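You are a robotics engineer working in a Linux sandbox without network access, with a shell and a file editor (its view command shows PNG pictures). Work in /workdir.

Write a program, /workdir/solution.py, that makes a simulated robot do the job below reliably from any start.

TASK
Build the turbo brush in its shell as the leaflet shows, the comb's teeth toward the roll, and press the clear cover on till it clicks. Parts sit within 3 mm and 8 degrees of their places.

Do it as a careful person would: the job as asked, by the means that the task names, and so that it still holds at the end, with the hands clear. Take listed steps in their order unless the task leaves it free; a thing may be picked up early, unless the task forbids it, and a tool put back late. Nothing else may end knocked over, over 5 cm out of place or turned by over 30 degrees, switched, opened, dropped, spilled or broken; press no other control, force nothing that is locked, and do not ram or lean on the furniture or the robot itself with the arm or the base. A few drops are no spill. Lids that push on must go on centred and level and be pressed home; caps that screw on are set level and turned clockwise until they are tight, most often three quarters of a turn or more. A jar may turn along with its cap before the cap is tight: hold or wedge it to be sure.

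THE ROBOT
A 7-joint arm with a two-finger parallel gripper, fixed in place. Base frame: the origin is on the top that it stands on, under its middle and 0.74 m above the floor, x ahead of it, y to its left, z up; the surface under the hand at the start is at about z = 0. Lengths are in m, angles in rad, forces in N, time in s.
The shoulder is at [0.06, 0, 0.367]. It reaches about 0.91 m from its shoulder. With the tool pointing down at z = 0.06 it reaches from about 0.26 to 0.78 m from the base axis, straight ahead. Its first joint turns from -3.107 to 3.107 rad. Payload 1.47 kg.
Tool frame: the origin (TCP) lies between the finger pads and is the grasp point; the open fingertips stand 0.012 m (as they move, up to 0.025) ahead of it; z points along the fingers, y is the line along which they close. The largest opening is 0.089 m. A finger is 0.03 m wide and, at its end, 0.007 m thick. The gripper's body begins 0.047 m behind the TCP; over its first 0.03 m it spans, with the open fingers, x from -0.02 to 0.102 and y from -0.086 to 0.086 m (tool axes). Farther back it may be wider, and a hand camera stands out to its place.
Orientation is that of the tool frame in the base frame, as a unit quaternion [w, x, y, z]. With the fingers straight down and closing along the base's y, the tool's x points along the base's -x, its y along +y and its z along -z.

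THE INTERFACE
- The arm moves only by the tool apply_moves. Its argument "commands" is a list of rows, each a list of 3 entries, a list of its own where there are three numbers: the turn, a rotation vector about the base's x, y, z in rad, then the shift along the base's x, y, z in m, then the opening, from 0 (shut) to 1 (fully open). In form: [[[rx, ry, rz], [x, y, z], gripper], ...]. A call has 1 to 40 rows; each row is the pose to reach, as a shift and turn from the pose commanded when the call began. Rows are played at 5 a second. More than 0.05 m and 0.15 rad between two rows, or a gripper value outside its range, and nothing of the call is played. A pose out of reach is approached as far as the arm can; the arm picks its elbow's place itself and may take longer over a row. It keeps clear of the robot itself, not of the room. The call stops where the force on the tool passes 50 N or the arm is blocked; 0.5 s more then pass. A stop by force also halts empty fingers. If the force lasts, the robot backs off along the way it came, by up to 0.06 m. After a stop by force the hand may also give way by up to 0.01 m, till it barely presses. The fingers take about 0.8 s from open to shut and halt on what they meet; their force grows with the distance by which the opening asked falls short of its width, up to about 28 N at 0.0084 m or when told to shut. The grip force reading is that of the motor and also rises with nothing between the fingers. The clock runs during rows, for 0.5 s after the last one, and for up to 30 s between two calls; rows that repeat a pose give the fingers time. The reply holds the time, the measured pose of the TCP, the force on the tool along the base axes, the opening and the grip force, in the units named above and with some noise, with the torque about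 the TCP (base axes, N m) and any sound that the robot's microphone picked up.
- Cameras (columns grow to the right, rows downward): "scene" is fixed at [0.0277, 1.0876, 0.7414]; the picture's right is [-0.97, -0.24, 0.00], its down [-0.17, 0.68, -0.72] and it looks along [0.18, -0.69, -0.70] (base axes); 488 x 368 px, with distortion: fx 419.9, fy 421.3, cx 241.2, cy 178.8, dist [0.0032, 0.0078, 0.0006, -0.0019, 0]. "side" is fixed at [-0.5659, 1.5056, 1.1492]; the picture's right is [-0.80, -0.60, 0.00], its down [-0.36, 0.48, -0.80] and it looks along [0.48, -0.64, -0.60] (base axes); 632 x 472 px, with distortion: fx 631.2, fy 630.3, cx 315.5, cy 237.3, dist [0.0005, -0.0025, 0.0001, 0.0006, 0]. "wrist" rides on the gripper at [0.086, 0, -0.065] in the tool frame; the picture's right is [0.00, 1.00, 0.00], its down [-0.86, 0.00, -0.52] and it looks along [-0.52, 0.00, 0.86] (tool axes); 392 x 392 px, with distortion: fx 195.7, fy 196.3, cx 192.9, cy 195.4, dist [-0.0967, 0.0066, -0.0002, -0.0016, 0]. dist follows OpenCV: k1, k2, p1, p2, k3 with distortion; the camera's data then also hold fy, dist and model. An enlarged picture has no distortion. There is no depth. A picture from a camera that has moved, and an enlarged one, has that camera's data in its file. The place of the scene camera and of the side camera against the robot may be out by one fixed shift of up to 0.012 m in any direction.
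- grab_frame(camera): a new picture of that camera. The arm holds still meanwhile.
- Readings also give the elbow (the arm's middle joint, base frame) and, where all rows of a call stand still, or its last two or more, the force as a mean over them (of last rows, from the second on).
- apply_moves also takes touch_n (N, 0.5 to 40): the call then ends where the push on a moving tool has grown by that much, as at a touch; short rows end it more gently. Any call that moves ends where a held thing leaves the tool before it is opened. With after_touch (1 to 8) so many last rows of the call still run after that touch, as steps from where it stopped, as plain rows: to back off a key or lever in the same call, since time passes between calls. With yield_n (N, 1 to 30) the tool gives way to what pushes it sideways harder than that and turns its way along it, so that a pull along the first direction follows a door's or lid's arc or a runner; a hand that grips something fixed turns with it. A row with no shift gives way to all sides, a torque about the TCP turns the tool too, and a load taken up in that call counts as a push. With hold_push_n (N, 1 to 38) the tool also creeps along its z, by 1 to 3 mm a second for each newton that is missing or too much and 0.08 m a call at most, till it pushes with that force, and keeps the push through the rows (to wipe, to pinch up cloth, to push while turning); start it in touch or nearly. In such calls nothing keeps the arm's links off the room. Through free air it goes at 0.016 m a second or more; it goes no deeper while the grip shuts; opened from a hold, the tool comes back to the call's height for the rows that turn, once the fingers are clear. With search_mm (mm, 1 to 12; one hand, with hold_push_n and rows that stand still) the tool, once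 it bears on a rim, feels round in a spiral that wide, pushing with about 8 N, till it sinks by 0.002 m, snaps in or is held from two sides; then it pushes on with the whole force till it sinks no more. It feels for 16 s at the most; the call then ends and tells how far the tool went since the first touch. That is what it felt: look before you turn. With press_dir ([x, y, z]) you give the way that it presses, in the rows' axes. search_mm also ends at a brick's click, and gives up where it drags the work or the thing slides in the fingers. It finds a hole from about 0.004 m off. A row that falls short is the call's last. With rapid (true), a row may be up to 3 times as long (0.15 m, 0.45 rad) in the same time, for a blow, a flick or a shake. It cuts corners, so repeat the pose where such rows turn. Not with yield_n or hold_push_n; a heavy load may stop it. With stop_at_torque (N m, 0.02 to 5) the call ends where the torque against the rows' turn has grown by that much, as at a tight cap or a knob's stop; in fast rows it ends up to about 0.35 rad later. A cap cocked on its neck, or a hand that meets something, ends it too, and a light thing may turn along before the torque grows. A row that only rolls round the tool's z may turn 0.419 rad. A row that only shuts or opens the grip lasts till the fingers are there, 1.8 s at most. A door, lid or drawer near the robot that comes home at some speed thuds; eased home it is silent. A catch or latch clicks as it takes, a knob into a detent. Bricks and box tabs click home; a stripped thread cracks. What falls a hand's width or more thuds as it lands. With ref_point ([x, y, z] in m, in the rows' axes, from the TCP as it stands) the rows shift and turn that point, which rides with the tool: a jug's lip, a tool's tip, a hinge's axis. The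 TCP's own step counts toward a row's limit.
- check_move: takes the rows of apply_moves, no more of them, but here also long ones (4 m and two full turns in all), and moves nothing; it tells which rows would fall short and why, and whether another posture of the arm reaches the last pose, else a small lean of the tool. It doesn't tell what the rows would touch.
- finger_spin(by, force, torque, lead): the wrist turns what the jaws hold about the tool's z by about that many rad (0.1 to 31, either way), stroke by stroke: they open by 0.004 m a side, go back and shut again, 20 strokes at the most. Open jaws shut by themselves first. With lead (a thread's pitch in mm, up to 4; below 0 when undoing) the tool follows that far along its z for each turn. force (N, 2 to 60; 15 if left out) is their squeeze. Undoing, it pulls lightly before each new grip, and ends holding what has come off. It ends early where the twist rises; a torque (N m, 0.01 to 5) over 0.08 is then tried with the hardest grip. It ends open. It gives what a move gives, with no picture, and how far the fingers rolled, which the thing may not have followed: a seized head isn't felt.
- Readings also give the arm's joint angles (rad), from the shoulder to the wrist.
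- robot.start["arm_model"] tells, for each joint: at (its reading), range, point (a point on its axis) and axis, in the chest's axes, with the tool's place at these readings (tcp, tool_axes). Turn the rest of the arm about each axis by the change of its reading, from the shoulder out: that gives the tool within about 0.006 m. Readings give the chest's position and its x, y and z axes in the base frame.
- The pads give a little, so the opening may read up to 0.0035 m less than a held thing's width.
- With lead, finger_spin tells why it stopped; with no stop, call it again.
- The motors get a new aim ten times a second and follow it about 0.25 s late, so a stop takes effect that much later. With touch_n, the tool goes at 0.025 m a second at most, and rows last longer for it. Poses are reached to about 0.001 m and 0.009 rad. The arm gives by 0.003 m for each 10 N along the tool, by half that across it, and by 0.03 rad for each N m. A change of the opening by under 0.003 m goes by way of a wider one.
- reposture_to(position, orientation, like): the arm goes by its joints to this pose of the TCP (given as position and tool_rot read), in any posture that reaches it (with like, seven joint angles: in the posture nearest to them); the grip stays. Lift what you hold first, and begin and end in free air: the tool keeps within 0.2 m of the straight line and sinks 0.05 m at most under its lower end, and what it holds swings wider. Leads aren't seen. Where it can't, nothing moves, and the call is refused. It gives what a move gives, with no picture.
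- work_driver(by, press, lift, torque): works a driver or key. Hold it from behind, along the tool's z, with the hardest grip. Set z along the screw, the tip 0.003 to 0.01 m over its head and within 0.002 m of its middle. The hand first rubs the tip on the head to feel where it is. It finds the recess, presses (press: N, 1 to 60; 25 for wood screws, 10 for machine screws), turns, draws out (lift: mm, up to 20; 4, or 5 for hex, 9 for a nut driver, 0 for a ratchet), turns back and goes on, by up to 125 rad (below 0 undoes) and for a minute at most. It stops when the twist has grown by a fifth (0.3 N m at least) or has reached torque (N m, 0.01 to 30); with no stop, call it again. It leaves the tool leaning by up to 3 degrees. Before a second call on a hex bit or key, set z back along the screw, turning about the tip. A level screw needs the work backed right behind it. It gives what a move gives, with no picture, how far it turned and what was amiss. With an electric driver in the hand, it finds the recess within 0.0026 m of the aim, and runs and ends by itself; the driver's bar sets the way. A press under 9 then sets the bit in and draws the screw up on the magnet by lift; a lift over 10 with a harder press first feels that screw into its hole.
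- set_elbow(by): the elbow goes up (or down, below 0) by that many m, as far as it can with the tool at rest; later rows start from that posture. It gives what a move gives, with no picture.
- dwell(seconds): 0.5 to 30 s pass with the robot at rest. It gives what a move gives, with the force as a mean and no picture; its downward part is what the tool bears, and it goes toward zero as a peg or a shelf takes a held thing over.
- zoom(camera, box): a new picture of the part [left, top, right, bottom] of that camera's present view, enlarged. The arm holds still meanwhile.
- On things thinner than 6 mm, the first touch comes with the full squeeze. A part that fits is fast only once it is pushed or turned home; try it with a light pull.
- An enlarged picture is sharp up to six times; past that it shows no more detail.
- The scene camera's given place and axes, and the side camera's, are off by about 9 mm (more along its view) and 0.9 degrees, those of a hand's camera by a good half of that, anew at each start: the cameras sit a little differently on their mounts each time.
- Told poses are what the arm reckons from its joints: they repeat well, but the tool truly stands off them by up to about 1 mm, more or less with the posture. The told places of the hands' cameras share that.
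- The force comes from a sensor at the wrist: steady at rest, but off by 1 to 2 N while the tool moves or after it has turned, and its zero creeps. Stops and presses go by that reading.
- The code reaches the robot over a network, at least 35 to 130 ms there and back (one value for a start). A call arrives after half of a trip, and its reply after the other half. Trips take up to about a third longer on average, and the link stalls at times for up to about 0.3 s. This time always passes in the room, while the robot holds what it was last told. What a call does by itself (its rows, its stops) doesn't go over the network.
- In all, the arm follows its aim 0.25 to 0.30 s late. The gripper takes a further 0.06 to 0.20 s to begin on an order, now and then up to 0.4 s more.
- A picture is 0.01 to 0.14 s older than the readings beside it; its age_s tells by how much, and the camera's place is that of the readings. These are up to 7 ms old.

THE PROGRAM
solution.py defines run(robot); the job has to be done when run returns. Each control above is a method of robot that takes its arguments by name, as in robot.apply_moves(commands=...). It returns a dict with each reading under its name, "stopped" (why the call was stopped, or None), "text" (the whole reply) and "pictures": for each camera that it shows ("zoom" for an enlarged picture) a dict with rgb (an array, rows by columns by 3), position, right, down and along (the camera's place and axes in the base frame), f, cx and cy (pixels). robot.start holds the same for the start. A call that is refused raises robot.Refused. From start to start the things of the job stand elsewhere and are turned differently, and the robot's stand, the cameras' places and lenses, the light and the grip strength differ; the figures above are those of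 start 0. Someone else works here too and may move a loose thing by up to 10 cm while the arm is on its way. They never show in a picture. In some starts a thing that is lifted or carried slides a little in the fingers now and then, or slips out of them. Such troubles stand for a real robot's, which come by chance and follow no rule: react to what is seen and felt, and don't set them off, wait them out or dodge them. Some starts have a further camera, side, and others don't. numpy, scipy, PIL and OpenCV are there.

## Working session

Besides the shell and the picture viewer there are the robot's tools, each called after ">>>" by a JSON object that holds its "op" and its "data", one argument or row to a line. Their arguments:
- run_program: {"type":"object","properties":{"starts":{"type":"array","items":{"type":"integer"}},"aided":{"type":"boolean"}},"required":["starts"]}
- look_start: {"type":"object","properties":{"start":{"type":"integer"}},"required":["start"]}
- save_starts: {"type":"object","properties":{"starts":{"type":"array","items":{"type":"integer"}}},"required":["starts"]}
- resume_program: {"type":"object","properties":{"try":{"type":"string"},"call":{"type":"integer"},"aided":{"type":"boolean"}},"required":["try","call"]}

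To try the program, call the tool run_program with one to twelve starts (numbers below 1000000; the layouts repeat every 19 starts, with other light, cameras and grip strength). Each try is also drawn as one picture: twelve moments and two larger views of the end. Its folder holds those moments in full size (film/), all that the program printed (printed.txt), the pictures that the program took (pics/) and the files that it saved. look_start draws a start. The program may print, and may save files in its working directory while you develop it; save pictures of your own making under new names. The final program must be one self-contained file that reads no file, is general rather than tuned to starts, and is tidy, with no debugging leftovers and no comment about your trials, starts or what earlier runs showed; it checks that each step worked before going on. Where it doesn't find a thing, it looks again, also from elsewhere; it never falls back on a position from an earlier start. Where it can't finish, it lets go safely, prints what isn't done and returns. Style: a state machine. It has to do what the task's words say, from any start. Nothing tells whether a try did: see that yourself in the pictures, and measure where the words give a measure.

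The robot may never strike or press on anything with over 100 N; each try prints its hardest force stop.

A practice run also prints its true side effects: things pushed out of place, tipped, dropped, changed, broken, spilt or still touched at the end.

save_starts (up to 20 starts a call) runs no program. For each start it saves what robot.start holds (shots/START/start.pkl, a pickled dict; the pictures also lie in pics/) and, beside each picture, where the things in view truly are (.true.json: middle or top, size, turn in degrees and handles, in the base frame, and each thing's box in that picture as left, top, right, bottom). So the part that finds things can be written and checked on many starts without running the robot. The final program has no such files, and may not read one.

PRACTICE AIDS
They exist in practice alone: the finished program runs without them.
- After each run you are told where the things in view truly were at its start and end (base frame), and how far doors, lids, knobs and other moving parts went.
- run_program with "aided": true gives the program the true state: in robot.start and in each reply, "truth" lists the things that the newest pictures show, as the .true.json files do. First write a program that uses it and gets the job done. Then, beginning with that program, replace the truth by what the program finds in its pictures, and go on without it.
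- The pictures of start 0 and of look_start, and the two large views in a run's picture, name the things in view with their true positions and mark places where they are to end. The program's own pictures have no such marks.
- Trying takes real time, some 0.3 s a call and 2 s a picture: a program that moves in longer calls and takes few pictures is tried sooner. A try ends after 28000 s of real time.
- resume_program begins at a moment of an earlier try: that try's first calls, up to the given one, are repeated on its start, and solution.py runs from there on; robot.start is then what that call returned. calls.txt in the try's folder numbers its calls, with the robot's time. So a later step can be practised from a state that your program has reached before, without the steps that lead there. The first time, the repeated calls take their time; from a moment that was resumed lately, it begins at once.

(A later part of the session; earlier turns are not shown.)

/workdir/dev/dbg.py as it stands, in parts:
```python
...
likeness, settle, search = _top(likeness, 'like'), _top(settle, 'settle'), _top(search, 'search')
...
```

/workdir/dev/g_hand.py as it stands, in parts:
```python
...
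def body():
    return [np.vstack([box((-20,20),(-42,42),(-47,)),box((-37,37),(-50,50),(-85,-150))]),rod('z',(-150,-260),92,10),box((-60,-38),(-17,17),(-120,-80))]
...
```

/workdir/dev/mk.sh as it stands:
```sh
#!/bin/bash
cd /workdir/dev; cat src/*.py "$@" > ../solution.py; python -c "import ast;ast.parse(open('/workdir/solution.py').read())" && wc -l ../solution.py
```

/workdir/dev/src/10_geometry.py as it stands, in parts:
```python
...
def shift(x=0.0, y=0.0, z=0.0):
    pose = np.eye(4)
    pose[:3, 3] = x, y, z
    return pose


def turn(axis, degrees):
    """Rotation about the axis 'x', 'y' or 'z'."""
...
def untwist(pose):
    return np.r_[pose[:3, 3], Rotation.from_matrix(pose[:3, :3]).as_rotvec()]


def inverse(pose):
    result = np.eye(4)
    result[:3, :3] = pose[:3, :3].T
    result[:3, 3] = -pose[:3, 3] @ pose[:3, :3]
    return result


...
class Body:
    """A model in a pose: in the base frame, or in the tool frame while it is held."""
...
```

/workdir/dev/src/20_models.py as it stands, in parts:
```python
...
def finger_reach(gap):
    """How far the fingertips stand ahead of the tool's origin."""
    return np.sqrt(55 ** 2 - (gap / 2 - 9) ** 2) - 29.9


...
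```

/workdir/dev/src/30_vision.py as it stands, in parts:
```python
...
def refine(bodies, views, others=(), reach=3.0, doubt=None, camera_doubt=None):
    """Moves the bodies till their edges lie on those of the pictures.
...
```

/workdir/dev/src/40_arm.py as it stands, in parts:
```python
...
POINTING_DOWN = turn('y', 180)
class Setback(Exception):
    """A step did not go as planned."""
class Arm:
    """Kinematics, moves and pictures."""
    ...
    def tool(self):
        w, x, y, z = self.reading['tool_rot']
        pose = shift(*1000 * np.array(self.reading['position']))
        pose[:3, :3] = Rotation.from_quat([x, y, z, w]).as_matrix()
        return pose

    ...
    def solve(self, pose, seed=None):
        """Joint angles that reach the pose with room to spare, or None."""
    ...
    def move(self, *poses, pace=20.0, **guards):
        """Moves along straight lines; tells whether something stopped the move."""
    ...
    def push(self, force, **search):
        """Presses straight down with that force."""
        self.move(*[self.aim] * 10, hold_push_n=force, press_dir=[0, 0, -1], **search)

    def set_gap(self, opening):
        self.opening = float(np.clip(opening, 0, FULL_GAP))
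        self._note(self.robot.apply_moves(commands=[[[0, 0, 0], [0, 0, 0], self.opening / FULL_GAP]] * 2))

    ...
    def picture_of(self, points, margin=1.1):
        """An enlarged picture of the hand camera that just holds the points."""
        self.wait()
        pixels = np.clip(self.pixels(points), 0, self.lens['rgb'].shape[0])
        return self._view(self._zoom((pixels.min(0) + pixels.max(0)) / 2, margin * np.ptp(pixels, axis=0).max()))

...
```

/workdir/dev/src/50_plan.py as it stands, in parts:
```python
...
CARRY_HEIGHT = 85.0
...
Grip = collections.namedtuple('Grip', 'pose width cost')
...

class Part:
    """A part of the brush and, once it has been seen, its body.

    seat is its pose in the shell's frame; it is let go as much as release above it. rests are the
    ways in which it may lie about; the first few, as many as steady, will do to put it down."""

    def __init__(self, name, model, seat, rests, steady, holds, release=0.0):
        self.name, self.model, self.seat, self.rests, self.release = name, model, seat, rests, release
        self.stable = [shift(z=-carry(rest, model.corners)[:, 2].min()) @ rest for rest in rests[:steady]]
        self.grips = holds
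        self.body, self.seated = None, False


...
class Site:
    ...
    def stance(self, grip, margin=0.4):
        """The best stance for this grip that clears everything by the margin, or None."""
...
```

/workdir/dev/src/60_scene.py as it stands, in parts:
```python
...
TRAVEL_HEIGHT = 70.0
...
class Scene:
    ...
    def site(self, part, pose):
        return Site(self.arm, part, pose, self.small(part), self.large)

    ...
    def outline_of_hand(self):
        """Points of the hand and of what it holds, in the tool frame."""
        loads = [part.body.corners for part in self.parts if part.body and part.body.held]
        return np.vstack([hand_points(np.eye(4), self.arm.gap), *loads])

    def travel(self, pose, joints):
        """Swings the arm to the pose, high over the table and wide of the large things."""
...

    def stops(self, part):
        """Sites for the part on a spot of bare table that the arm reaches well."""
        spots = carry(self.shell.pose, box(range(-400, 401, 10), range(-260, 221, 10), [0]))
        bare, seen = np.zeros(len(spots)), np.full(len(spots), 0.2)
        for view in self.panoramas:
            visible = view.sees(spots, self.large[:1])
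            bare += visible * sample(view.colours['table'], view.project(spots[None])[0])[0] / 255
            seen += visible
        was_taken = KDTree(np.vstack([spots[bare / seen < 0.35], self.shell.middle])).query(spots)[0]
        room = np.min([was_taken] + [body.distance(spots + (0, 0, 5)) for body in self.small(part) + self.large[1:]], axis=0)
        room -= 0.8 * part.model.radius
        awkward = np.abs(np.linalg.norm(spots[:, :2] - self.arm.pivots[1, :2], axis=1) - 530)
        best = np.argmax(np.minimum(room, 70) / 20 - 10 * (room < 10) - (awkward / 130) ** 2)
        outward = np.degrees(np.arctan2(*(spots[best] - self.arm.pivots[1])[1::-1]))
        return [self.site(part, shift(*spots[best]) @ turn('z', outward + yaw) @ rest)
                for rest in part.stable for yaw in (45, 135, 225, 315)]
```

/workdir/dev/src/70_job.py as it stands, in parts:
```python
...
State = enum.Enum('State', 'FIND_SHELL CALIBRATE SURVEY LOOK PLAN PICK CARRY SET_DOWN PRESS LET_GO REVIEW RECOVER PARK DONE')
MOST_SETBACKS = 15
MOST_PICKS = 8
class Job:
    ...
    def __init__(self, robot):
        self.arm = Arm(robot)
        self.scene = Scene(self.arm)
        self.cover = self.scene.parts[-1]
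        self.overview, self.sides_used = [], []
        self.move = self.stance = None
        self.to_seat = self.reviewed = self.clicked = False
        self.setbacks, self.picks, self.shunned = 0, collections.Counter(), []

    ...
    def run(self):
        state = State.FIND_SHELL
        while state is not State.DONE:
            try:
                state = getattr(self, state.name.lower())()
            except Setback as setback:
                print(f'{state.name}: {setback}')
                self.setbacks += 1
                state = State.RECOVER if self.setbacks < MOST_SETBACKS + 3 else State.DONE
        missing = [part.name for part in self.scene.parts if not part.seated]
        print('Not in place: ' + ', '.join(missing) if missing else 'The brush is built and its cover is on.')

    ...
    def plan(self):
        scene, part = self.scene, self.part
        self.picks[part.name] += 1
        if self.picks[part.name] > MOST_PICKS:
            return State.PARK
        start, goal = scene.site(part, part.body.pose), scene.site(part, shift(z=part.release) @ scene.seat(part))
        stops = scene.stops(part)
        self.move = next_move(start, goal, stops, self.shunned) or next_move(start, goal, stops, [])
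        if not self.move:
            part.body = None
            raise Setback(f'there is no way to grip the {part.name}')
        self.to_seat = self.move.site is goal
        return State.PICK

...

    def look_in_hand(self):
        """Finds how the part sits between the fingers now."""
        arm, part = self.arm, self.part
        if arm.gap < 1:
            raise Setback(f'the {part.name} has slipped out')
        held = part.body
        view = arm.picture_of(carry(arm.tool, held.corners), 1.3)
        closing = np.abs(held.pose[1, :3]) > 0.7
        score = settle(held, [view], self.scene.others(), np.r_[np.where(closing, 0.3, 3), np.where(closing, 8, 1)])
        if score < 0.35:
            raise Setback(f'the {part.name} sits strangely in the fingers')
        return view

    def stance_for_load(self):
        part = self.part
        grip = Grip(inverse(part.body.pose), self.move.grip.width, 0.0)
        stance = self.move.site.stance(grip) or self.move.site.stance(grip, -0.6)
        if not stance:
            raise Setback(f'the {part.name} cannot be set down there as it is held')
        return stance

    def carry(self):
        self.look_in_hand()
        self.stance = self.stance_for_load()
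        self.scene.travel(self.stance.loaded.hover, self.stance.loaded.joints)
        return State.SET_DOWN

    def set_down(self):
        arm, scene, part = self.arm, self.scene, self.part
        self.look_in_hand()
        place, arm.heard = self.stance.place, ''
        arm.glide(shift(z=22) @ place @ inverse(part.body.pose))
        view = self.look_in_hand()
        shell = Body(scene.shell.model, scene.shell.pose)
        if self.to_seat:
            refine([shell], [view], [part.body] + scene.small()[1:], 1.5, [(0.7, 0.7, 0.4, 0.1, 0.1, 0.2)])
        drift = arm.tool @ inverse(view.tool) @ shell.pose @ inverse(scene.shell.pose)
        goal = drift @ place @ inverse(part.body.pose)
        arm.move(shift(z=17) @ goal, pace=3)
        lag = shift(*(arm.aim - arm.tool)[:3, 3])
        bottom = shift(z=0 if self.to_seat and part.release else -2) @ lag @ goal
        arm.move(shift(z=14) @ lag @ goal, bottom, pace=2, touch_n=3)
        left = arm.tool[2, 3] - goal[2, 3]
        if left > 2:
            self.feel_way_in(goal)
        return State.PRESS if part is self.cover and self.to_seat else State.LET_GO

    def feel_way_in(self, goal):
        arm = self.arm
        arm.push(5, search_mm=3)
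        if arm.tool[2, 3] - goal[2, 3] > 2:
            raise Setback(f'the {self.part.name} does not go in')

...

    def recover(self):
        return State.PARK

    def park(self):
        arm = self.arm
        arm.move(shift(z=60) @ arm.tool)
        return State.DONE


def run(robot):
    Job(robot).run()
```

>>> {"op": "resume_program", "data": {
  "try": "018_start10",
  "call": 112,
  "aided": true
}}

```text
start 10: the program ran to its end; ended at 154 s after 16 calls; force stops 0; side effects: tb block1 is still touched; picture: runs/019_start10/film.png
truly, at the start (base frame, m): red comb middle [0.306, -0.026, 0.024], turned -114.0 degrees; bearing block middle [0.308, 0.201, 0.013], turned -43.0 degrees; bearing block middle [0.307, 0.048, 0.022], turned -48.0 degrees; small brush roll middle [0.538, 0.328, 0.034], turned -129.0 degrees; green turbine middle [0.601, 0.279, 0.034], turned -129.0 degrees; orange gear middle [0.698, 0.256, 0.034], turned -129.0 degrees; hose neck middle [0.615, 0.106, 0.019], turned -165.0 degrees; clear turbo brush cover middle [0.37, -0.162, 0.029], turned -140.0 degrees; turbo brush shell middle [0.462, 0.097, 0.026], turned -135.0 degrees; turbo brush leaflet middle [0.662, -0.149, 0.133], turned -134.0 degrees; comb board middle [0.278, -0.014, 0.011], turned -114.0 degrees; axle board middle [0.611, 0.269, 0.019], turned -129.0 degrees
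truly, at the end (base frame, m): red comb middle [0.306, -0.026, 0.024], turned -114.0 degrees; bearing block middle [0.477, 0.178, 0.026], turned 44.0 degrees; bearing block middle [0.381, 0.081, 0.025], turned -134.0 degrees; small brush roll middle [0.538, 0.328, 0.034], turned -129.0 degrees; green turbine middle [0.601, 0.279, 0.034], turned -129.0 degrees; orange gear middle [0.698, 0.256, 0.034], turned -129.0 degrees; hose neck middle [0.615, 0.106, 0.019], turned -165.0 degrees; clear turbo brush cover middle [0.37, -0.162, 0.029], turned -140.0 degrees; turbo brush shell middle [0.462, 0.097, 0.026], turned -135.0 degrees; comb board middle [0.278, -0.014, 0.011], turned -114.0 degrees; axle board middle [0.611, 0.269, 0.019], turned -129.0 degrees; turbo brush leaflet middle [0.662, -0.149, 0.133], turned -134.0 degrees; white cone deck middle [0.228, -0.313, 0.01], turned -135.0 degrees
145.5 [0.3813, 0.0833, 0.0732] [0.1, -0.1, 0.2] 0.0082 27.9 None [([0.477, 0.178, 0.026], [0.013, 0.038], 0), ([0.382, 0.082, 0.042], [0.03, 0.055], 1)]
146.5 [0.3811, 0.0832, 0.071] [-0.1, 0.1, -0.1] 0.0082 27.8 None [([0.477, 0.178, 0.026], [0.013, 0.038], 0), ([0.382, 0.082, 0.04], [0.027, 0.053], 1)]
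147.6 [0.381, 0.0833, 0.0699] [0.2, -0.1, -0.2] 0.0082 28.0 None [([0.477, 0.178, 0.026], [0.013, 0.038], 0), ([0.382, 0.082, 0.039], [0.026, 0.051], 1)]
148.7 [0.3811, 0.0833, 0.0676] [0.1, 0.0, -0.2] 0.0082 28.0 None [([0.477, 0.178, 0.026], [0.013, 0.038], 0), ([0.382, 0.082, 0.036], [0.024, 0.049], 1)]
149.7 [0.3808, 0.0829, 0.0654] [0.0, 0.0, -0.2] 0.0 13.0 None [([0.477, 0.178, 0.026], [0.013, 0.038], 0), ([0.381, 0.081, 0.026], [0.013, 0.038], 0)]
150.7 [0.3809, 0.0829, 0.0652] [-0.1, -0.1, -0.1] 0.0 20.4 stopped in row 2: the held thing left the tool; the commanded pose is now the measured one [([0.477, 0.178, 0.026], [0.013, 0.038], 0), ([0.381, 0.081, 0.026], [0.013, 0.038], 0)]
151.8 [0.3809, 0.083, 0.0631] [0.1, 0.2, 0.1] 0.0 20.6 None [([0.477, 0.178, 0.026], [0.013, 0.038], 0), ([0.381, 0.081, 0.026], [0.013, 0.038], 0)]
153.0 [0.3811, 0.0831, 0.0625] [-0.1, -0.1, 0.2] 0.0 20.9 stopped in row 2: the force on the tool changed by as much as was asked; the commanded pose now lies on the row's line, as far along as the tool got [([0.477, 0.178, 0.026], [0.013, 0.038], 0), ([0.381, 0.082, 0.025], [0.013, 0.038], 0)]
154.1 [0.3812, 0.0831, 0.0625] [0.1, -0.1, 0.2] 0.0 20.3 stopped in row 2: the force on the tool changed by as much as was asked; the commanded pose now lies on the row's line, as far along as the tool got [([0.477, 0.178, 0.026], [0.013, 0.038], 0), ([0.381, 0.081, 0.025], [0.013, 0.038], 0)]
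```

```bash
cd /workdir/dev; python - <<'E'
s=open('src/70_job.py').read()
s=s.replace("MOST_SETBACKS = 15","MOST_SETBACKS = 24")
s=s.replace("self.setbacks, self.picks, self.shunned = 0, collections.Counter(), []","self.setbacks, self.tries, self.picks, self.shunned = 0, 0, collections.Counter(), []")
s=s.replace("MOST_SETBACKS + 3 else","MOST_SETBACKS + 8 else")
a=s.index("    def look_in_hand"); b=s.index("    def stance_for_load")
s=s[:a]+'''    def check_hold(self):
        if self.arm.gap < 1:
            raise Setback(f'the {self.part.name} has slipped out')

    def look_in_hand(self):
        """Finds how the part sits between the fingers now: it may have slid or turned along them."""
        arm, part, others = self.arm, self.part, self.scene.others()
        views = [arm.picture_of(carry(arm.tool, part.body.corners), 1.4)]
        self.check_hold()
        closing = np.abs(part.body.pose[1, :3]) > 0.7
        doubt = np.r_[np.where(closing, 0.3, 3), np.where(closing, 8, 1)]
        pads, before = shift(z=finger_reach(arm.gap) - 5), part.body.pose
        score = settle(part.body, views, others, doubt)
        if score < 0.6:
            views.append(arm.picture_of(carry(arm.tool, part.body.corners), 2.5))
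            score = likeness(part.body, views, others)
            for angle, slide in itertools.product((0, -15, 15, -35, 35), (0, 5)):
                trial = Body(part.model, shift(z=slide) @ pads @ turn('y', angle) @ inverse(pads) @ before, held=True)
                refine([trial], views, others, 8, [doubt])
                if likeness(trial, views, others) > score + 0.02:
                    part.body, score = trial, settle(trial, views, others, doubt)
        if score < 0.35 and self.to_seat:
            raise Setback(f'the {part.name} sits strangely in the fingers')
        return views[0]

'''+s[b:]
s=s.replace("""        left = arm.tool[2, 3] - goal[2, 3]
        if left > 2:
""","""        self.check_hold()
        if self.to_seat and arm.tool[2, 3] - goal[2, 3] > 2.5:
""")
s=s.replace("""        arm.push(5, search_mm=3)
""","""        arm.push(5, search_mm=3)
        self.check_hold()
""")
s=s.replace("        self.to_seat = self.move.site is goal\n","        self.to_seat, self.tries = self.move.site is goal, 0\n")
a=s.index("    def recover"); b=s.index("def run(robot)")
s=s[:a]+'''    def recover(self):
        """Backs off. A held part gets two more tries and is then put aside; a lost one is searched for."""
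        arm, scene, part = self.arm, self.scene, self.part
        if not scene.shell:
            return State.FIND_SHELL if self.setbacks < 3 else State.PARK
        if part and part.body and part.body.held and arm.gap < 1:
            part.body = None
        holding = part and part.body and part.body.held
        self.back_off(along_fingers=not holding)
        if not holding:
            if not part or self.setbacks >= MOST_SETBACKS:
                return State.PARK
            return State.LOOK if part.body else State.SURVEY
        self.tries += 1
        if self.tries <= 2 and self.setbacks < MOST_SETBACKS:
            return State.CARRY
        grip = Grip(inverse(part.body.pose), self.move.grip.width, 0.0)
        stops = [stop for stop in scene.stops(part, arm.tool @ part.body.pose) if stop.stance(grip, -0.6)]
        if stops and self.to_seat:
            self.move, self.to_seat = self.move._replace(site=stops[0]), False
            return State.CARRY
        arm.move(shift(z=-arm.tool[2, 3]) @ arm.tool, pace=5, touch_n=3)
        arm.set_gap(arm.gap + 10)
        part.body = None
        return State.RECOVER

    def back_off(self, along_fingers):
        arm = self.arm
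        if along_fingers and carry(arm.tool, self.scene.outline_of_hand())[:, 2].min() < TRAVEL_HEIGHT:
            arm.move(arm.tool @ shift(z=-30), pace=5, touch_n=15)
        rise = CARRY_HEIGHT - carry(arm.tool, self.scene.outline_of_hand())[:, 2].min()
        if rise > 0:
            arm.move(shift(z=rise) @ arm.tool, pace=5, touch_n=15)

    def park(self):
        self.back_off(along_fingers=True)
        self.arm.move(self.arm.tool @ shift(z=-60), touch_n=15)
        return State.DONE


'''+s[b:]
open('src/70_job.py','w').write(s)
s=open('src/60_scene.py').read()
s=s.replace('''    def stops(self, part):
        """Sites for the part on a spot of bare table that the arm reaches well."""''','''    def stops(self, part, as_held=None):
        """Sites for the part on a spot of bare table that the arm reaches well: at rest, or else just as it is held."""''')
s=s.replace('''        return [self.site(part, shift(*spots[best]) @ turn('z', outward + yaw) @ rest)
                for rest in part.stable for yaw in (45, 135, 225, 315)]''','''        rests = part.stable + [on_table(part.model, as_held)] * (as_held is not None) if as_held is not None else part.stable
        return [self.site(part, shift(*spots[best]) @ turn('z', outward + yaw) @ rest) for rest in rests for yaw in (45, 135, 225, 315)]''')
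s=s.replace("rests = part.stable + [on_table(part.model, as_held)] * (as_held is not None) if as_held is not None else part.stable","rests = part.stable if as_held is None else part.stable + [on_table(part.model, as_held)]")
open('src/60_scene.py','w').write(s)
s=open('src/50_plan.py').read()
s=s.replace("self.stable = [shift(z=-carry(rest, model.corners)[:, 2].min()) @ rest for rest in rests[:steady]]","self.stable = [on_table(model, rest) for rest in rests[:steady]]")
s=s.replace('''class Part:''','''def on_table(model, pose):
    """The pose, moved so that the model touches the table with its middle over the origin."""
    x, y, _ = carry(pose, model.centre)
    return shift(-x, -y, -carry(pose, model.corners)[:, 2].min()) @ pose


class Part:''')
open('src/50_plan.py','w').write(s)
E
./mk.sh dbg.py
```

```text
1575 ../solution.py
```

>>> {"op": "run_program", "data": {
  "starts": [10]
}}

```text
start 10: the program ran to its end; ended at 898 s after 515 calls; force stops 0; side effects: none; picture: runs/020_start10/film.png
truly, at the start (base frame, m): red comb middle [0.306, -0.026, 0.024], turned -114.0 degrees; bearing block middle [0.308, 0.201, 0.013], turned -43.0 degrees; bearing block middle [0.307, 0.048, 0.022], turned -48.0 degrees; small brush roll middle [0.538, 0.328, 0.034], turned -129.0 degrees; green turbine middle [0.601, 0.279, 0.034], turned -129.0 degrees; orange gear middle [0.698, 0.256, 0.034], turned -129.0 degrees; hose neck middle [0.615, 0.106, 0.019], turned -165.0 degrees; clear turbo brush cover middle [0.37, -0.162, 0.029], turned -140.0 degrees; turbo brush shell middle [0.462, 0.097, 0.026], turned -135.0 degrees; turbo brush leaflet middle [0.662, -0.149, 0.133], turned -134.0 degrees; comb board middle [0.278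, -0.014, 0.011], turned -114.0 degrees; axle board middle [0.611, 0.269, 0.019], turned -129.0 degrees
truly, at the end (base frame, m): red comb middle [0.306, -0.026, 0.024], turned -114.0 degrees; bearing block middle [0.476, 0.184, 0.026], turned -44.0 degrees; bearing block middle [0.427, 0.387, 0.013], turned -89.0 degrees; small brush roll middle [0.538, 0.328, 0.034], turned -129.0 degrees; green turbine middle [0.601, 0.279, 0.034], turned -129.0 degrees; orange gear middle [0.698, 0.256, 0.034], turned -129.0 degrees; hose neck middle [0.615, 0.106, 0.019], turned -165.0 degrees; clear turbo brush cover middle [0.37, -0.162, 0.029], turned -140.0 degrees; axle board middle [0.611, 0.269, 0.019], turned -129.0 degrees; turbo brush shell middle [0.462, 0.097, 0.026], turned -134.0 degrees
]]
SET_DOWN: the first bearing block does not go in
[481 t850 r1003] RECOVER earing block  ['set 0.79', 'hand [ 0.   0.1  0.   0.1  0.  -0. ]', 'set 0.77', 'hand [ 0.   0.1  0.1 -0.1 -0.1  0. ]'] -> CARRY
[484 t855 r1010] CARRY earing block  ['set 0.80', 'hand [ 0.1 -0.9  0.6 -2.4 -0.1 -0.1]'] -> SET_DOWN
[487 t856 r1015]     apply {'touch_n': 5.0} [-66.88 -45.66  81.52] F [0.35 0.07 0.6 ] T [-0.02  0.02  0.  ] 8.2 stopped in row 6: the force on the tool changed by as much as was aske 
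SET_DOWN: the hand fell short (stopped in row 6: the force on the tool changed by as much as was asked; the commanded pose now lies on the row's line, as far along as the tool got)
[488 t862 r1017] RECOVER earing block  ['set 0.81', 'hand [ 0.  -0.   0.1 -0.3 -0.1 -0.1]'] -> CARRY
[491 t864 r1020] CARRY earing block  ['set 0.81', 'hand [-0.1 -0.  -0.   0.1  0.1  0.2]'] -> SET_DOWN
[494 t865 r1024]     apply {'touch_n': 5.0} [-66.81 -45.87  81.52] F [0.21 0.07 0.4 ] T [-0.    0.03  0.  ] 8.2 stopped in row 6: the force on the tool changed by as much as was aske 
SET_DOWN: the hand fell short (stopped in row 6: the force on the tool changed by as much as was asked; the commanded pose now lies on the row's line, as far along as the tool got)
[495 t871 r1026] RECOVER earing block  ['set 0.80', 'hand [-0. -0. -0. -0.  0.  0.]'] -> CARRY
[498 t874 r1030] CARRY earing block  ['set 0.80', 'hand [-0.   0.   0.  -0.1  0.1  0.1]'] -> SET_DOWN
[501 t874 r1035]     apply {'touch_n': 5.0} [-179.51 -229.79   65.34] F [-0.21  0.35 -0.1 ] T [-0.04 -0.03  0.01] 8.2  
[504 t879 r1038]     apply {} [-179.94 -228.94   60.64] F [-0.36  0.35 -0.1 ] T [-0.06 -0.06  0.01] 8.2  
[505 t880 r1041]     apply {'touch_n': 3} [-180.   -229.57   43.34] F [0.14 0.   0.5 ] T [0.01 0.01 0.  ] 8.2 stopped in row 11: the force on the tool changed by as much as was ask 
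[505 t883 r1041] SET_DOWN earing block  ['set 0.73', 'hand [-0.  -0.1 -0.1  0.1  0.1  0.1]', 'set 0.75', 'hand [-0.  -0.  -0.  -0.1  0.   0.1]'] -> LET_GO
[508 t888 r1044] LET_GO earing block [-180.   -230.     -0.      0.02    0.03 -133.29] off seat [216.2  46.7]  -> LOOK
[514 t894 r1049] LOOK earing block [-179.67 -229.96    0.8     0.49    0.42 -134.04] off seat [216.  46.] ['set 0.87'] -> PLAN
[514 t894 r1049] PLAN earing block cost 1.1 w 8 seat False grip [-0.   -0.   43.87] lean 0 0  -> PARK
[515 t898 r1051] PARK earing block   -> DONE
Not in place: first bearing block, second bearing block, comb, brush roll, gear, turbine, hose neck, cover
```

```bash
cd /workdir/runs/020_start10; grep -v "^[a-z_ ']*:\|^joints\|^the tool\|^\]" printed.txt | cut -c1-250 | head -60
```

```text
[11 t7 r11] FIND_SHELL earing block  ['sea 0.67', 'set 0.70'] -> CALIBRATE
[26 t27 r26] CALIBRATE earing block shell [ 461.77   96.93    0.05   -0.01    0.03 -135.3 ] err [ 1.37 -0.96  3.45 -7.06 -6.35  8.53]  -> SURVEY
[58 t46 r71] SURVEY earing block block [  36. -182.    1.] block [142. -75.  10.] comb [194. -24.  17.]  roll [-218. -111.   34.] gear [-280.   55.   33.] rbine [-228.  -31.   33.]  neck [-115.  102.   20.] cover [248. 119.  -0.] boards [array([198.,
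[64 t77 r86] LOOK earing block [  36.83 -181.43    0.57    1.04    0.33  -88.18] off seat [171.4  88.2] ['set 0.76'] -> PLAN
[64 t77 r86] PLAN earing block cost 0.3 w 8 seat True grip [-0.   -0.   41.37] lean 1 0  -> PICK
[73 t93 r97] PICK earing block  ['lik 0.84'] -> CARRY
[76 t97 r102] CARRY earing block  ['set 0.75', 'hand [-0.   0.7 -0.3 -0.3 -0.8  0.2]'] -> SET_DOWN
SET_DOWN: the first bearing block has slipped out
[78 t98 r104] RECOVER earing block  ['hand [0. 0. 0. 0. 0. 0.]'] -> SURVEY
[79 t98 r104]     repos {} [-67.23 -46.32 127.12] F [ 2.07 -4.02  0.5 ] T [ 0.59  0.33 -0.01] 0.0 the held thing left the tool; the commanded pose is now the measured o 
[111 t117 r147] SURVEY earing block block [143. -76.   5.] block [-71. -66.  26.] comb [196. -21.  10.]  roll [-218. -111.   33.] gear [-281.   54.   32.] rbine [-228.  -31.   32.]  neck [-115.  101.   18.] cover [248. 119.  -2.] boards [array([197.,
[118 t145 r165] LOOK earing block [144.14 -74.08   9.91   0.09  -0.35 -93.46] off seat [213.3  86.5] ['set 0.86'] -> PLAN
[118 t145 r177] PLAN earing block cost 1.8 w 8 seat True grip [-0.   -0.   42.37] lean 0 0  -> PICK
[127 t177 r205] PICK earing block  ['lik 0.84'] -> CARRY
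[130 t184 r217] CARRY earing block  ['set 0.77', 'hand [ 0.2 -0.8 -1.4 -0.4  0.5  0.1]'] -> SET_DOWN
[133 t185 r222]     apply {'touch_n': 5.0} [-67.09 -46.58  79.12] F [ 0.   0.  -0.2] T [0. 0. 0.] 8.2  
[136 t189 r227]     apply {} [-67.37 -45.73  74.52] F [ 0.07 -0.21 -0.3 ] T [0.03 0.01 0.  ] 8.2  
[137 t190 r229]     apply {'touch_n': 3} [-66.73 -46.93  72.32] F [-0.07  0.21  0.4 ] T [-0.02  0.02  0.  ] 8.2 stopped in row 4: the force on the tool changed by as much as was aske 
[138 t192 r265]     apply {'hold_push_n': 5, 'search_mm': 3} [-63.83 -46.42  72.22] F [-0.57  1.13  5.4 ] T [ 0.01 -0.02 -0.  ] 8.2  
SET_DOWN: the first bearing block does not go in
[139 t212 r270] RECOVER earing block  ['set 0.79', 'hand [ 0. -0. -0.  0.  0. -0.]', 'set 0.77', 'hand [ 0.   0.   0.  -0.  -0.1 -0. ]'] -> CARRY
[142 t218 r279] CARRY earing block  ['set 0.79', 'hand [-0.  -0.  -0.1  0.2  0.1  0.1]'] -> SET_DOWN
[145 t219 r285]     apply {'touch_n': 5.0} [-67.66 -45.45  79.22] F [ 0.28 -0.14  0.1 ] T [0.01 0.04 0.  ] 8.2  
[148 t223 r289]     apply {} [-67.58 -47.08  74.52] F [-0.    0.14 -0.3 ] T [-0.03 -0.01 -0.  ] 8.2  
[149 t224 r291]     apply {'touch_n': 3} [-66.31 -46.93  72.52] F [-0.07 -0.21  0.7 ] T [0.01 0.01 0.  ] 8.2 stopped in row 4: the force on the tool changed by as much as was aske 
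[150 t225 r326]     apply {'hold_push_n': 5, 'search_mm': 3} [-68.16 -42.83  70.92] F [-0.07  0.78  3.8 ] T [-0.    0.01  0.  ] 8.2  
SET_DOWN: the first bearing block does not go in
[151 t246 r331] RECOVER earing block  ['set 0.78', 'hand [-0.   0.3  0.1  0.4  0.   0. ]', 'set 0.80', 'hand [ 0.  -0.3 -0.1 -0.5 -0.1  0.1]'] -> CARRY
[154 t248 r335] CARRY earing block  ['set 0.78', 'hand [ 0.  -0.1 -0.2  0.2 -0.  -0. ]'] -> SET_DOWN
[157 t249 r340]     apply {'touch_n': 5.0} [-67.87 -45.24  79.02] F [ 0.   0.  -0.1] T [0.01 0.01 0.  ] 8.2  
[160 t253 r344]     apply {} [-66.87 -46.93  74.42] F [-0.21  0.21 -0.2 ] T [-0.04 -0.04  0.01] 8.2  
[161 t254 r346]     apply {'touch_n': 3} [-66.59 -47.35  72.52] F [0.14 0.   0.7 ] T [-0.01  0.02  0.  ] 8.2 stopped in row 5: the force on the tool changed by as much as was aske 
[162 t256 r371]     apply {'hold_push_n': 5, 'search_mm': 3} [-66.9  -40.7   64.13] F [0.14 0.71 1.3 ] T [0.08 0.01 0.  ] 8.2 stopped in row 11: it sank and bears again, or is held from two sides; 
stopped in row 11: it sank and bears again, or is held from t
SET_DOWN: the first bearing block does not go in
[163 t272 r377] RECOVER earing block  ['set 0.78', 'hand [ 0.   0.1  0.   0.2  0.  -0. ]', 'set 0.78', 'hand [ 0.  -0.1  0.1 -0.5 -0.1  0. ]'] -> CARRY
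[166 t278 r387] CARRY earing block  ['set 0.78', 'hand [ 0.   0.1  0.1  0.3  0.  -0. ]'] -> SET_DOWN
[169 t279 r394]     apply {'touch_n': 5.0} [-178.8  -230.35   66.14] F [ 0.07 -0.21 -0.3 ] T [0.03 0.01 0.01] 8.2  
[172 t284 r397]     apply {} [-178.52 -230.35   60.94] F [ 0.21 -0.21 -0.2 ] T [0.04 0.04 0.  ] 8.2  
[173 t285 r401]     apply {'touch_n': 3} [-180.   -230.     44.14] F [-0.21  0.35  0.3 ] T [-0.06 -0.01 -0.  ] 8.2 stopped in row 12: the force on the tool changed by as much as was ask 
[173 t288 r401] SET_DOWN earing block  ['set 0.75', 'hand [-0.  -0.1 -0.1 -0.1  0.   0. ]', 'set 0.75', 'hand [-0.   0.   0.  -0.  -0.   0.1]'] -> LET_GO
[176 t292 r405] LET_GO earing block [-180.   -230.     -0.      0.02    0.03 -133.29] off seat [216.2  46.7]  -> LOOK
[182 t299 r412] LOOK earing block [-180.23 -229.95    0.45    0.55    0.59 -134.32] off seat [216.3  45.7] ['set 0.82'] -> PLAN
[182 t299 r415] PLAN earing block cost 1.1 w 8 seat True grip [-0.   -0.   43.87] lean 1 0  -> PICK
[191 t318 r434] PICK earing block  ['lik 0.81'] -> CARRY
[194 t324 r444] CARRY earing block  ['set 0.74', 'hand [-0.1 -0.4 -0.6  0.3  0.9  0.5]'] -> SET_DOWN
[197 t325 r451]     apply {'touch_n': 5.0} [-67.87 -45.1   80.72] F [ 0.14  0.28 -0.1 ] T [-0.04  0.03  0.  ] 8.2  
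[200 t329 r455]     apply {} [-67.72 -46.94  76.42] F [ 0.21 -0.07 -0.1 ] T [0.01 0.04 0.  ] 8.2  
[201 t330 r457]     apply {'touch_n': 3} [-66.38 -46.29  73.92] F [-0.14  0.14  0.3 ] T [0.03 0.   0.  ] 8.2 stopped in row 5: the force on the tool changed by as much as was aske 
[202 t332 r481]     apply {'hold_push_n': 5, 'search_mm': 3} [-68.6  -40.71  66.33] F [-0.14  0.14  0.9 ] T [ 0.03 -0.01 -0.  ] 8.2 stopped in row 11: it sank and bears again, or is held from two sides; 
stopped in row 11: it sank and bears again, or is held from two 
SET_DOWN: the first bearing block does not go in
[203 t347 r487] RECOVER earing block  ['set 0.79', 'hand [ 0.2  0.5 -1.9  0.4  0.1 -0.3]', 'set 0.79', 'hand [ 0.  -0.2 -0.2 -0.1 -0.1 -0. ]'] -> CARRY
CARRY: the first bearing block cannot be set down there as it is held
[207 t350 r492] RECOVER earing block  ['set 0.56', 'lik 0.60', 'lik 0.61', 'lik 0.61', 'lik 0.57', 'lik 0.59', 'lik 0.62', 'set 0.63', 'lik 0.60', 'lik 0.58', 'lik 0.56', 'lik 0.59', 'lik 0.50', 'hand [ 0.6 11.9  8.7  7.9  0.  -1. ]'] -> CARRY
[212 t355 r501] CARRY earing block  ['set 0.57', 'lik 0.61', 'lik 0.62', 'lik 0.63', 'lik 0.63', 'lik 0.41', 'lik 0.68', 'set 0.72', 'lik 0.62', 'lik 0.47', 'lik 0.51', 'lik 0.66', 'lik 0.58', 'hand [ 0.2  0.9  0.3 29.6 -0.7 -0.7]'] -> SET_DOWN
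[215 t356 r507]     apply {'touch_n': 5.0} [-68.22 -32.65  71.73] F [ 0.   -0.28  0.1 ] T [0.07 0.   0.  ] 8.2  
[218 t360 r512]     apply {} [-68.29 -33.01  69.33] F [-0.36  1.62  2.4 ] T [0.02 0.02 0.  ] 8.2  
[219 t362 r514]     apply {'touch_n': 3} [-68.15 -32.72  69.23] F [-0.08  0.92  0.8 ] T [-0.01 -0.01 -0.  ] 8.2 stopped in row 3: the force on the tool changed by as much as was aske 
[220 t363 r540]     apply {'hold_push_n': 5, 'search_mm': 3} [-66.7  -25.57  63.43] F [-0.36  0.78  1.  ] T [-0.06 -0.02  0.01] 8.2 stopped in row 11: it sank and bears again, or is held from two sides; 
```

```bash
cd /workdir/dev; cat > x1.py <<'E'
np.set_printoptions(suppress=True, precision=1, linewidth=220)
def run(robot):
    arm=Arm(robot); sc=Scene(arm)
    p=shift(440,-20,190)@turn('z',135)@POINTING_DOWN
    sc.travel(p,arm.solve(p)); arm.move(shift(z=-60)@p); base=arm.aim.copy()
    def seq(tag,offs,**k):
        out=[]
        for o in offs:
            arm.move(shift(*o)@base,**k); out.append(np.r_[arm.tool[:3,3]-base[:3,3]-o,untwist(arm.tool@inverse(arm.aim))[3:]*1e3])
        print(tag); print(np.array(out).T)
    up=list(np.arange(1,7)*0.4); tri=up+up[::-1][1:]+[0]+[-u for u in up]+[-u for u in up[::-1][1:]]+[0]
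    seq('x',[(d,0,0) for d in tri]); seq('y',[(0,d,0) for d in tri])
    seq('z',[(0,0,-2*k) for k in range(12)]+[(0,0,-2*k) for k in range(12)][::-1],pace=2)
    seq('hold',[(0,0,0)]*8)
    seq('updown',[(0,0,-15),(0,0,0)]*6,pace=2)
    seq('updown touch',[(0,0,-15),(0,0,0)]*6,pace=2,touch_n=3)
E
./mk.sh x1.py
```

```text
1507 ../solution.py
```

>>> {"op": "run_program", "data": {
  "starts": [10],
  "aided": true
}}

```text
start 10: the program ran to its end; ended at 147 s after 108 calls; force stops 0; side effects: none; picture: runs/021_start10/film.png
truly, at the start (base frame, m): red comb middle [0.306, -0.026, 0.024], turned -114.0 degrees; bearing block middle [0.308, 0.201, 0.013], turned -43.0 degrees; bearing block middle [0.307, 0.048, 0.022], turned -48.0 degrees; small brush roll middle [0.538, 0.328, 0.034], turned -129.0 degrees; green turbine middle [0.601, 0.279, 0.034], turned -129.0 degrees; orange gear middle [0.698, 0.256, 0.034], turned -129.0 degrees; hose neck middle [0.615, 0.106, 0.019], turned -165.0 degrees; clear turbo brush cover middle [0.37, -0.162, 0.029], turned -140.0 degrees; turbo brush shell middle [0.462, 0.097, 0.026], turned -135.0 degrees; turbo brush leaflet middle [0.662, -0.149, 0.133], turned -134.0 degrees; comb board middle [0.278, -0.014, 0.011], turned -114.0 degrees; axle board middle [0.611, 0.269, 0.019], turned -129.0 degrees
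truly, at the end (base frame, m): red comb middle [0.306, -0.026, 0.024], turned -114.0 degrees; bearing block middle [0.308, 0.201, 0.013], turned -43.0 degrees; bearing block middle [0.307, 0.048, 0.022], turned -48.0 degrees; small brush roll middle [0.538, 0.328, 0.034], turned -129.0 degrees; green turbine middle [0.601, 0.279, 0.034], turned -129.0 degrees; orange gear middle [0.698, 0.256, 0.034], turned -129.0 degrees; hose neck middle [0.615, 0.106, 0.019], turned -165.0 degrees; clear turbo brush cover middle [0.37, -0.162, 0.029], turned -140.0 degrees; turbo brush shell middle [0.462, 0.097, 0.026], turned -135.0 degrees; comb board middle [0.278, -0.014, 0.011], turned -114.0 degrees; turbo brush leaflet middle [0.662, -0.149, 0.133], turned -134.0 degrees; axle board middle [0.611, 0.269, 0.019], turned -129.0 degrees; white cone deck middle [0.228, -0.313, 0.01], turned -135.0 degrees; orange dust skirt middle [0.086, -0.256, 0.014], turned -135.0 degrees
 0.1  0.1  0.1  0.1  0.1  0.1  0.1  0.1  0.1  0.1  0.1  0.1 -0.1 -0.1 -0.1 -0.1  0.2  0.2  0.   0. ]
 [-0.7  0.1 -0.4  0.3 -0.2 -0.6 -0.2  0.2  0.6  0.   0.4 -0.1  0.4  0.8  0.1  0.5 -0.4  0.1 -0.3 -0.7  0.  -0.4  0.2 -0.3]
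 [-0.2 -0.3 -0.3 -0.3 -0.3 -0.3 -0.3 -0.3 -0.3 -0.3 -0.3 -0.4 -0.4 -0.4 -0.3 -0.3 -0.6 -0.6 -0.6 -0.6 -0.5 -0.5 -0.3 -0.3]
 [-3.4 -3.4 -3.4 -3.4 -3.4 -3.4 -3.4 -3.4 -3.4 -3.4 -3.4 -3.4 -3.4 -3.4 -3.4 -3.4 -3.4 -3.4 -3.4 -3.4 -3.4 -3.4 -3.4 -3.4]
 [-2.9 -2.9 -2.9 -2.9 -2.9 -2.9 -2.9 -2.9 -2.9 -2.9 -2.9 -2.9 -2.9 -2.9 -2.9 -2.9 -2.9 -2.9 -2.9 -2.9 -2.9 -2.9 -2.9 -2.9]
 [ 4.   4.   4.   4.   4.   4.   4.   4.   4.   4.   4.   4.   4.   4.   4.   4.   4.   4.   4.   4.   4.   4.   4.   4. ]]
z
[[ 0.   0.4  0.1  0.   0.1  0.   0.3  0.2 -0.7 -0.3  0.   0.  -0.1 -0.2 -0.1 -0.2  0.1  0.1  0.1 -0.1  0.2  0.1  0.1  0.1]
 [-0.3 -0.1 -0.3 -0.1 -0.3 -0.4 -0.1 -0.2 -0.1 -0.5 -0.2 -0.4 -0.4 -0.2 -0.3 -0.3 -0.6 -0.2 -0.2 -0.4 -0.2 -0.3 -0.2 -0.2]
 [-0.3  0.5 -0.2 -0.3 -0.2 -0.3 -0.7  0.6  0.2 -0.1 -0.2 -0.2 -0.1  0.  -0.2 -0.1 -0.1 -0.3 -0.1 -0.4 -0.4 -0.5 -0.5 -0.4]
 [-3.4 -3.4 -3.4 -3.4 -3.4 -3.4 -3.4 -3.4 -3.4 -3.4 -3.4 -3.4 -3.4 -3.4 -3.4 -3.4 -3.4 -3.4 -3.4 -3.4 -3.4 -3.4 -3.4 -3.4]
 [-2.9 -2.9 -2.9 -2.9 -2.9 -2.9 -2.9 -2.9 -2.9 -2.9 -2.9 -2.9 -2.9 -2.9 -2.9 -2.9 -2.9 -2.9 -2.9 -2.9 -2.9 -2.9 -2.9 -2.9]
 [ 4.   4.   4.   4.   4.   4.   4.   4.   4.   4.   4.   4.   4.   4.   4.   4.   4.   4.   4.   4.   4.   4.   4.   4. ]]
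hold
[[ 0.1  0.1  0.1  0.1  0.1  0.1  0.1  0.1]
 [-0.2 -0.2 -0.2 -0.2 -0.2 -0.2 -0.2 -0.2]
 [-0.5 -0.5 -0.5 -0.5 -0.5 -0.5 -0.5 -0.5]
 [-3.4 -3.4 -3.4 -3.4 -3.4 -3.4 -3.4 -3.4]
 [-2.9 -2.9 -2.9 -2.9 -2.9 -2.9 -2.9 -2.9]
 [ 4.   4.   4.   4.   4.   4.   4.   4. ]]
updown
[[ 0.2 -0.6 -0.2  0.   0.5  0.1  0.3  0.   0.1  0.   0.  -0.2]
 [-0.4 -0.3 -0.1 -0.2 -0.1 -0.2  0.  -0.1  0.   0.1 -0.1  0.1]
 [ 0.3  0.3  0.3 -0.2  0.1  0.1 -0.1  0.2 -0.1  0.5  0.1  0. ]
 [-3.4 -3.4 -3.4 -3.4 -3.4 -3.4 -3.4 -3.4 -3.4 -3.4 -3.4 -3.4]
 [-2.9 -2.9 -2.9 -2.9 -2.9 -2.9 -2.9 -2.9 -2.9 -2.9 -2.9 -2.9]
 [ 4.   4.   4.   4.   4.   4.   4.   4.   4.   4.   4.   4. ]]
updown touch
[[ 0.   0.1 -0.4 -0.2  0.2  0.   0.5 -0.3 -0.3 -0.5 -0.1 -0.3]
 [-0.1  0.  -0.1  0.2  0.2  0.3  0.2  0.2  0.3  0.2  0.1  0.3]
 [-0.5  0.7  0.3  0.  -0.4  0.4 -0.2 -0.2  0.1 -0.2  0.3  0. ]
 [-3.4 -3.4 -3.4 -3.4 -3.4 -3.4 -3.4 -3.4 -3.4 -3.4 -3.4 -3.4]
 [-2.9 -2.9 -2.9 -2.9 -2.9 -2.9 -2.9 -2.9 -2.9 -2.9 -2.9 -2.9]
 [ 4.   4.   4.   4.   4.   4.   4.   4.   4.   4.   4.   4. ]]
```

```bash
cat /workdir/runs/021*/printed.txt
```

```text
x
[[-0.5  0.2 -0.2 -0.6  0.  -0.4  0.   0.4 -0.3  0.1 -0.4  0.   0.4 -0.2  0.2 -0.5  0.   0.4  0.  -0.4  0.3 -0.1 -0.5 -0.1]
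 [-0.2 -0.3 -0.3 -0.3 -0.2 -0.2 -0.2 -0.2 -0.2 -0.2 -0.2 -0.2 -0.1  0.   0.   0.   0.   0.   0.   0.   0.1  0.1  0.1 -0.3]
 [ 0.   0.   0.1  0.1 -0.1  0.   0.   0.   0.  -0.1 -0.3 -0.3 -0.3 -0.2 -0.3 -0.3 -0.3 -0.3 -0.3 -0.3 -0.3 -0.3 -0.3 -0.3]
 [-3.4 -3.4 -3.4 -3.4 -3.4 -3.4 -3.4 -3.4 -3.4 -3.4 -3.4 -3.4 -3.4 -3.4 -3.4 -3.4 -3.4 -3.4 -3.4 -3.4 -3.4 -3.4 -3.4 -3.4]
 [-2.9 -2.9 -2.9 -2.9 -2.9 -2.9 -2.9 -2.9 -2.9 -2.9 -2.9 -2.9 -2.9 -2.9 -2.9 -2.9 -2.9 -2.9 -2.9 -2.9 -2.9 -2.9 -2.9 -2.9]
 [ 4.   4.   4.   4.   4.   4.   4.   4.   4.   4.   4.   4.   4.   4.   4.   4.   4.   4.   4.   4.   4.   4.   4.   4. ]]
y
[[-0.1  0.1  0.1  0.1  0.1  0.1  0.1  0.1  0.1  0.1  0.1  0.1  0.1  0.1  0.1  0.1 -0.1 -0.1 -0.1 -0.1  0.2  0.2  0.   0. ]
 [-0.7  0.1 -0.4  0.3 -0.2 -0.6 -0.2  0.2  0.6  0.   0.4 -0.1  0.4  0.8  0.1  0.5 -0.4  0.1 -0.3 -0.7  0.  -0.4  0.2 -0.3]
 [-0.2 -0.3 -0.3 -0.3 -0.3 -0.3 -0.3 -0.3 -0.3 -0.3 -0.3 -0.4 -0.4 -0.4 -0.3 -0.3 -0.6 -0.6 -0.6 -0.6 -0.5 -0.5 -0.3 -0.3]
 [-3.4 -3.4 -3.4 -3.4 -3.4 -3.4 -3.4 -3.4 -3.4 -3.4 -3.4 -3.4 -3.4 -3.4 -3.4 -3.4 -3.4 -3.4 -3.4 -3.4 -3.4 -3.4 -3.4 -3.4]
 [-2.9 -2.9 -2.9 -2.9 -2.9 -2.9 -2.9 -2.9 -2.9 -2.9 -2.9 -2.9 -2.9 -2.9 -2.9 -2.9 -2.9 -2.9 -2.9 -2.9 -2.9 -2.9 -2.9 -2.9]
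 [ 4.   4.   4.   4.   4.   4.   4.   4.   4.   4.   4.   4.   4.   4.   4.   4.   4.   4.   4.   4.   4.   4.   4.   4. ]]
z
[[ 0.   0.4  0.1  0.   0.1  0.   0.3  0.2 -0.7 -0.3  0.   0.  -0.1 -0.2 -0.1 -0.2  0.1  0.1  0.1 -0.1  0.2  0.1  0.1  0.1]
 [-0.3 -0.1 -0.3 -0.1 -0.3 -0.4 -0.1 -0.2 -0.1 -0.5 -0.2 -0.4 -0.4 -0.2 -0.3 -0.3 -0.6 -0.2 -0.2 -0.4 -0.2 -0.3 -0.2 -0.2]
 [-0.3  0.5 -0.2 -0.3 -0.2 -0.3 -0.7  0.6  0.2 -0.1 -0.2 -0.2 -0.1  0.  -0.2 -0.1 -0.1 -0.3 -0.1 -0.4 -0.4 -0.5 -0.5 -0.4]
 [-3.4 -3.4 -3.4 -3.4 -3.4 -3.4 -3.4 -3.4 -3.4 -3.4 -3.4 -3.4 -3.4 -3.4 -3.4 -3.4 -3.4 -3.4 -3.4 -3.4 -3.4 -3.4 -3.4 -3.4]
 [-2.9 -2.9 -2.9 -2.9 -2.9 -2.9 -2.9 -2.9 -2.9 -2.9 -2.9 -2.9 -2.9 -2.9 -2.9 -2.9 -2.9 -2.9 -2.9 -2.9 -2.9 -2.9 -2.9 -2.9]
 [ 4.   4.   4.   4.   4.   4.   4.   4.   4.   4.   4.   4.   4.   4.   4.   4.   4.   4.   4.   4.   4.   4.   4.   4. ]]
hold
[[ 0.1  0.1  0.1  0.1  0.1  0.1  0.1  0.1]
 [-0.2 -0.2 -0.2 -0.2 -0.2 -0.2 -0.2 -0.2]
 [-0.5 -0.5 -0.5 -0.5 -0.5 -0.5 -0.5 -0.5]
 [-3.4 -3.4 -3.4 -3.4 -3.4 -3.4 -3.4 -3.4]
 [-2.9 -2.9 -2.9 -2.9 -2.9 -2.9 -2.9 -2.9]
 [ 4.   4.   4.   4.   4.   4.   4.   4. ]]
updown
[[ 0.2 -0.6 -0.2  0.   0.5  0.1  0.3  0.   0.1  0.   0.  -0.2]
 [-0.4 -0.3 -0.1 -0.2 -0.1 -0.2  0.  -0.1  0.   0.1 -0.1  0.1]
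 [ 0.3  0.3  0.3 -0.2  0.1  0.1 -0.1  0.2 -0.1  0.5  0.1  0. ]
 [-3.4 -3.4 -3.4 -3.4 -3.4 -3.4 -3.4 -3.4 -3.4 -3.4 -3.4 -3.4]
 [-2.9 -2.9 -2.9 -2.9 -2.9 -2.9 -2.9 -2.9 -2.9 -2.9 -2.9 -2.9]
 [ 4.   4.   4.   4.   4.   4.   4.   4.   4.   4.   4.   4. ]]
updown touch
[[ 0.   0.1 -0.4 -0.2  0.2  0.   0.5 -0.3 -0.3 -0.5 -0.1 -0.3]
 [-0.1  0.  -0.1  0.2  0.2  0.3  0.2  0.2  0.3  0.2  0.1  0.3]
 [-0.5  0.7  0.3  0.  -0.4  0.4 -0.2 -0.2  0.1 -0.2  0.3  0. ]
 [-3.4 -3.4 -3.4 -3.4 -3.4 -3.4 -3.4 -3.4 -3.4 -3.4 -3.4 -3.4]
 [-2.9 -2.9 -2.9 -2.9 -2.9 -2.9 -2.9 -2.9 -2.9 -2.9 -2.9 -2.9]
 [ 4.   4.   4.   4.   4.   4.   4.   4.   4.   4.   4.   4. ]]
```

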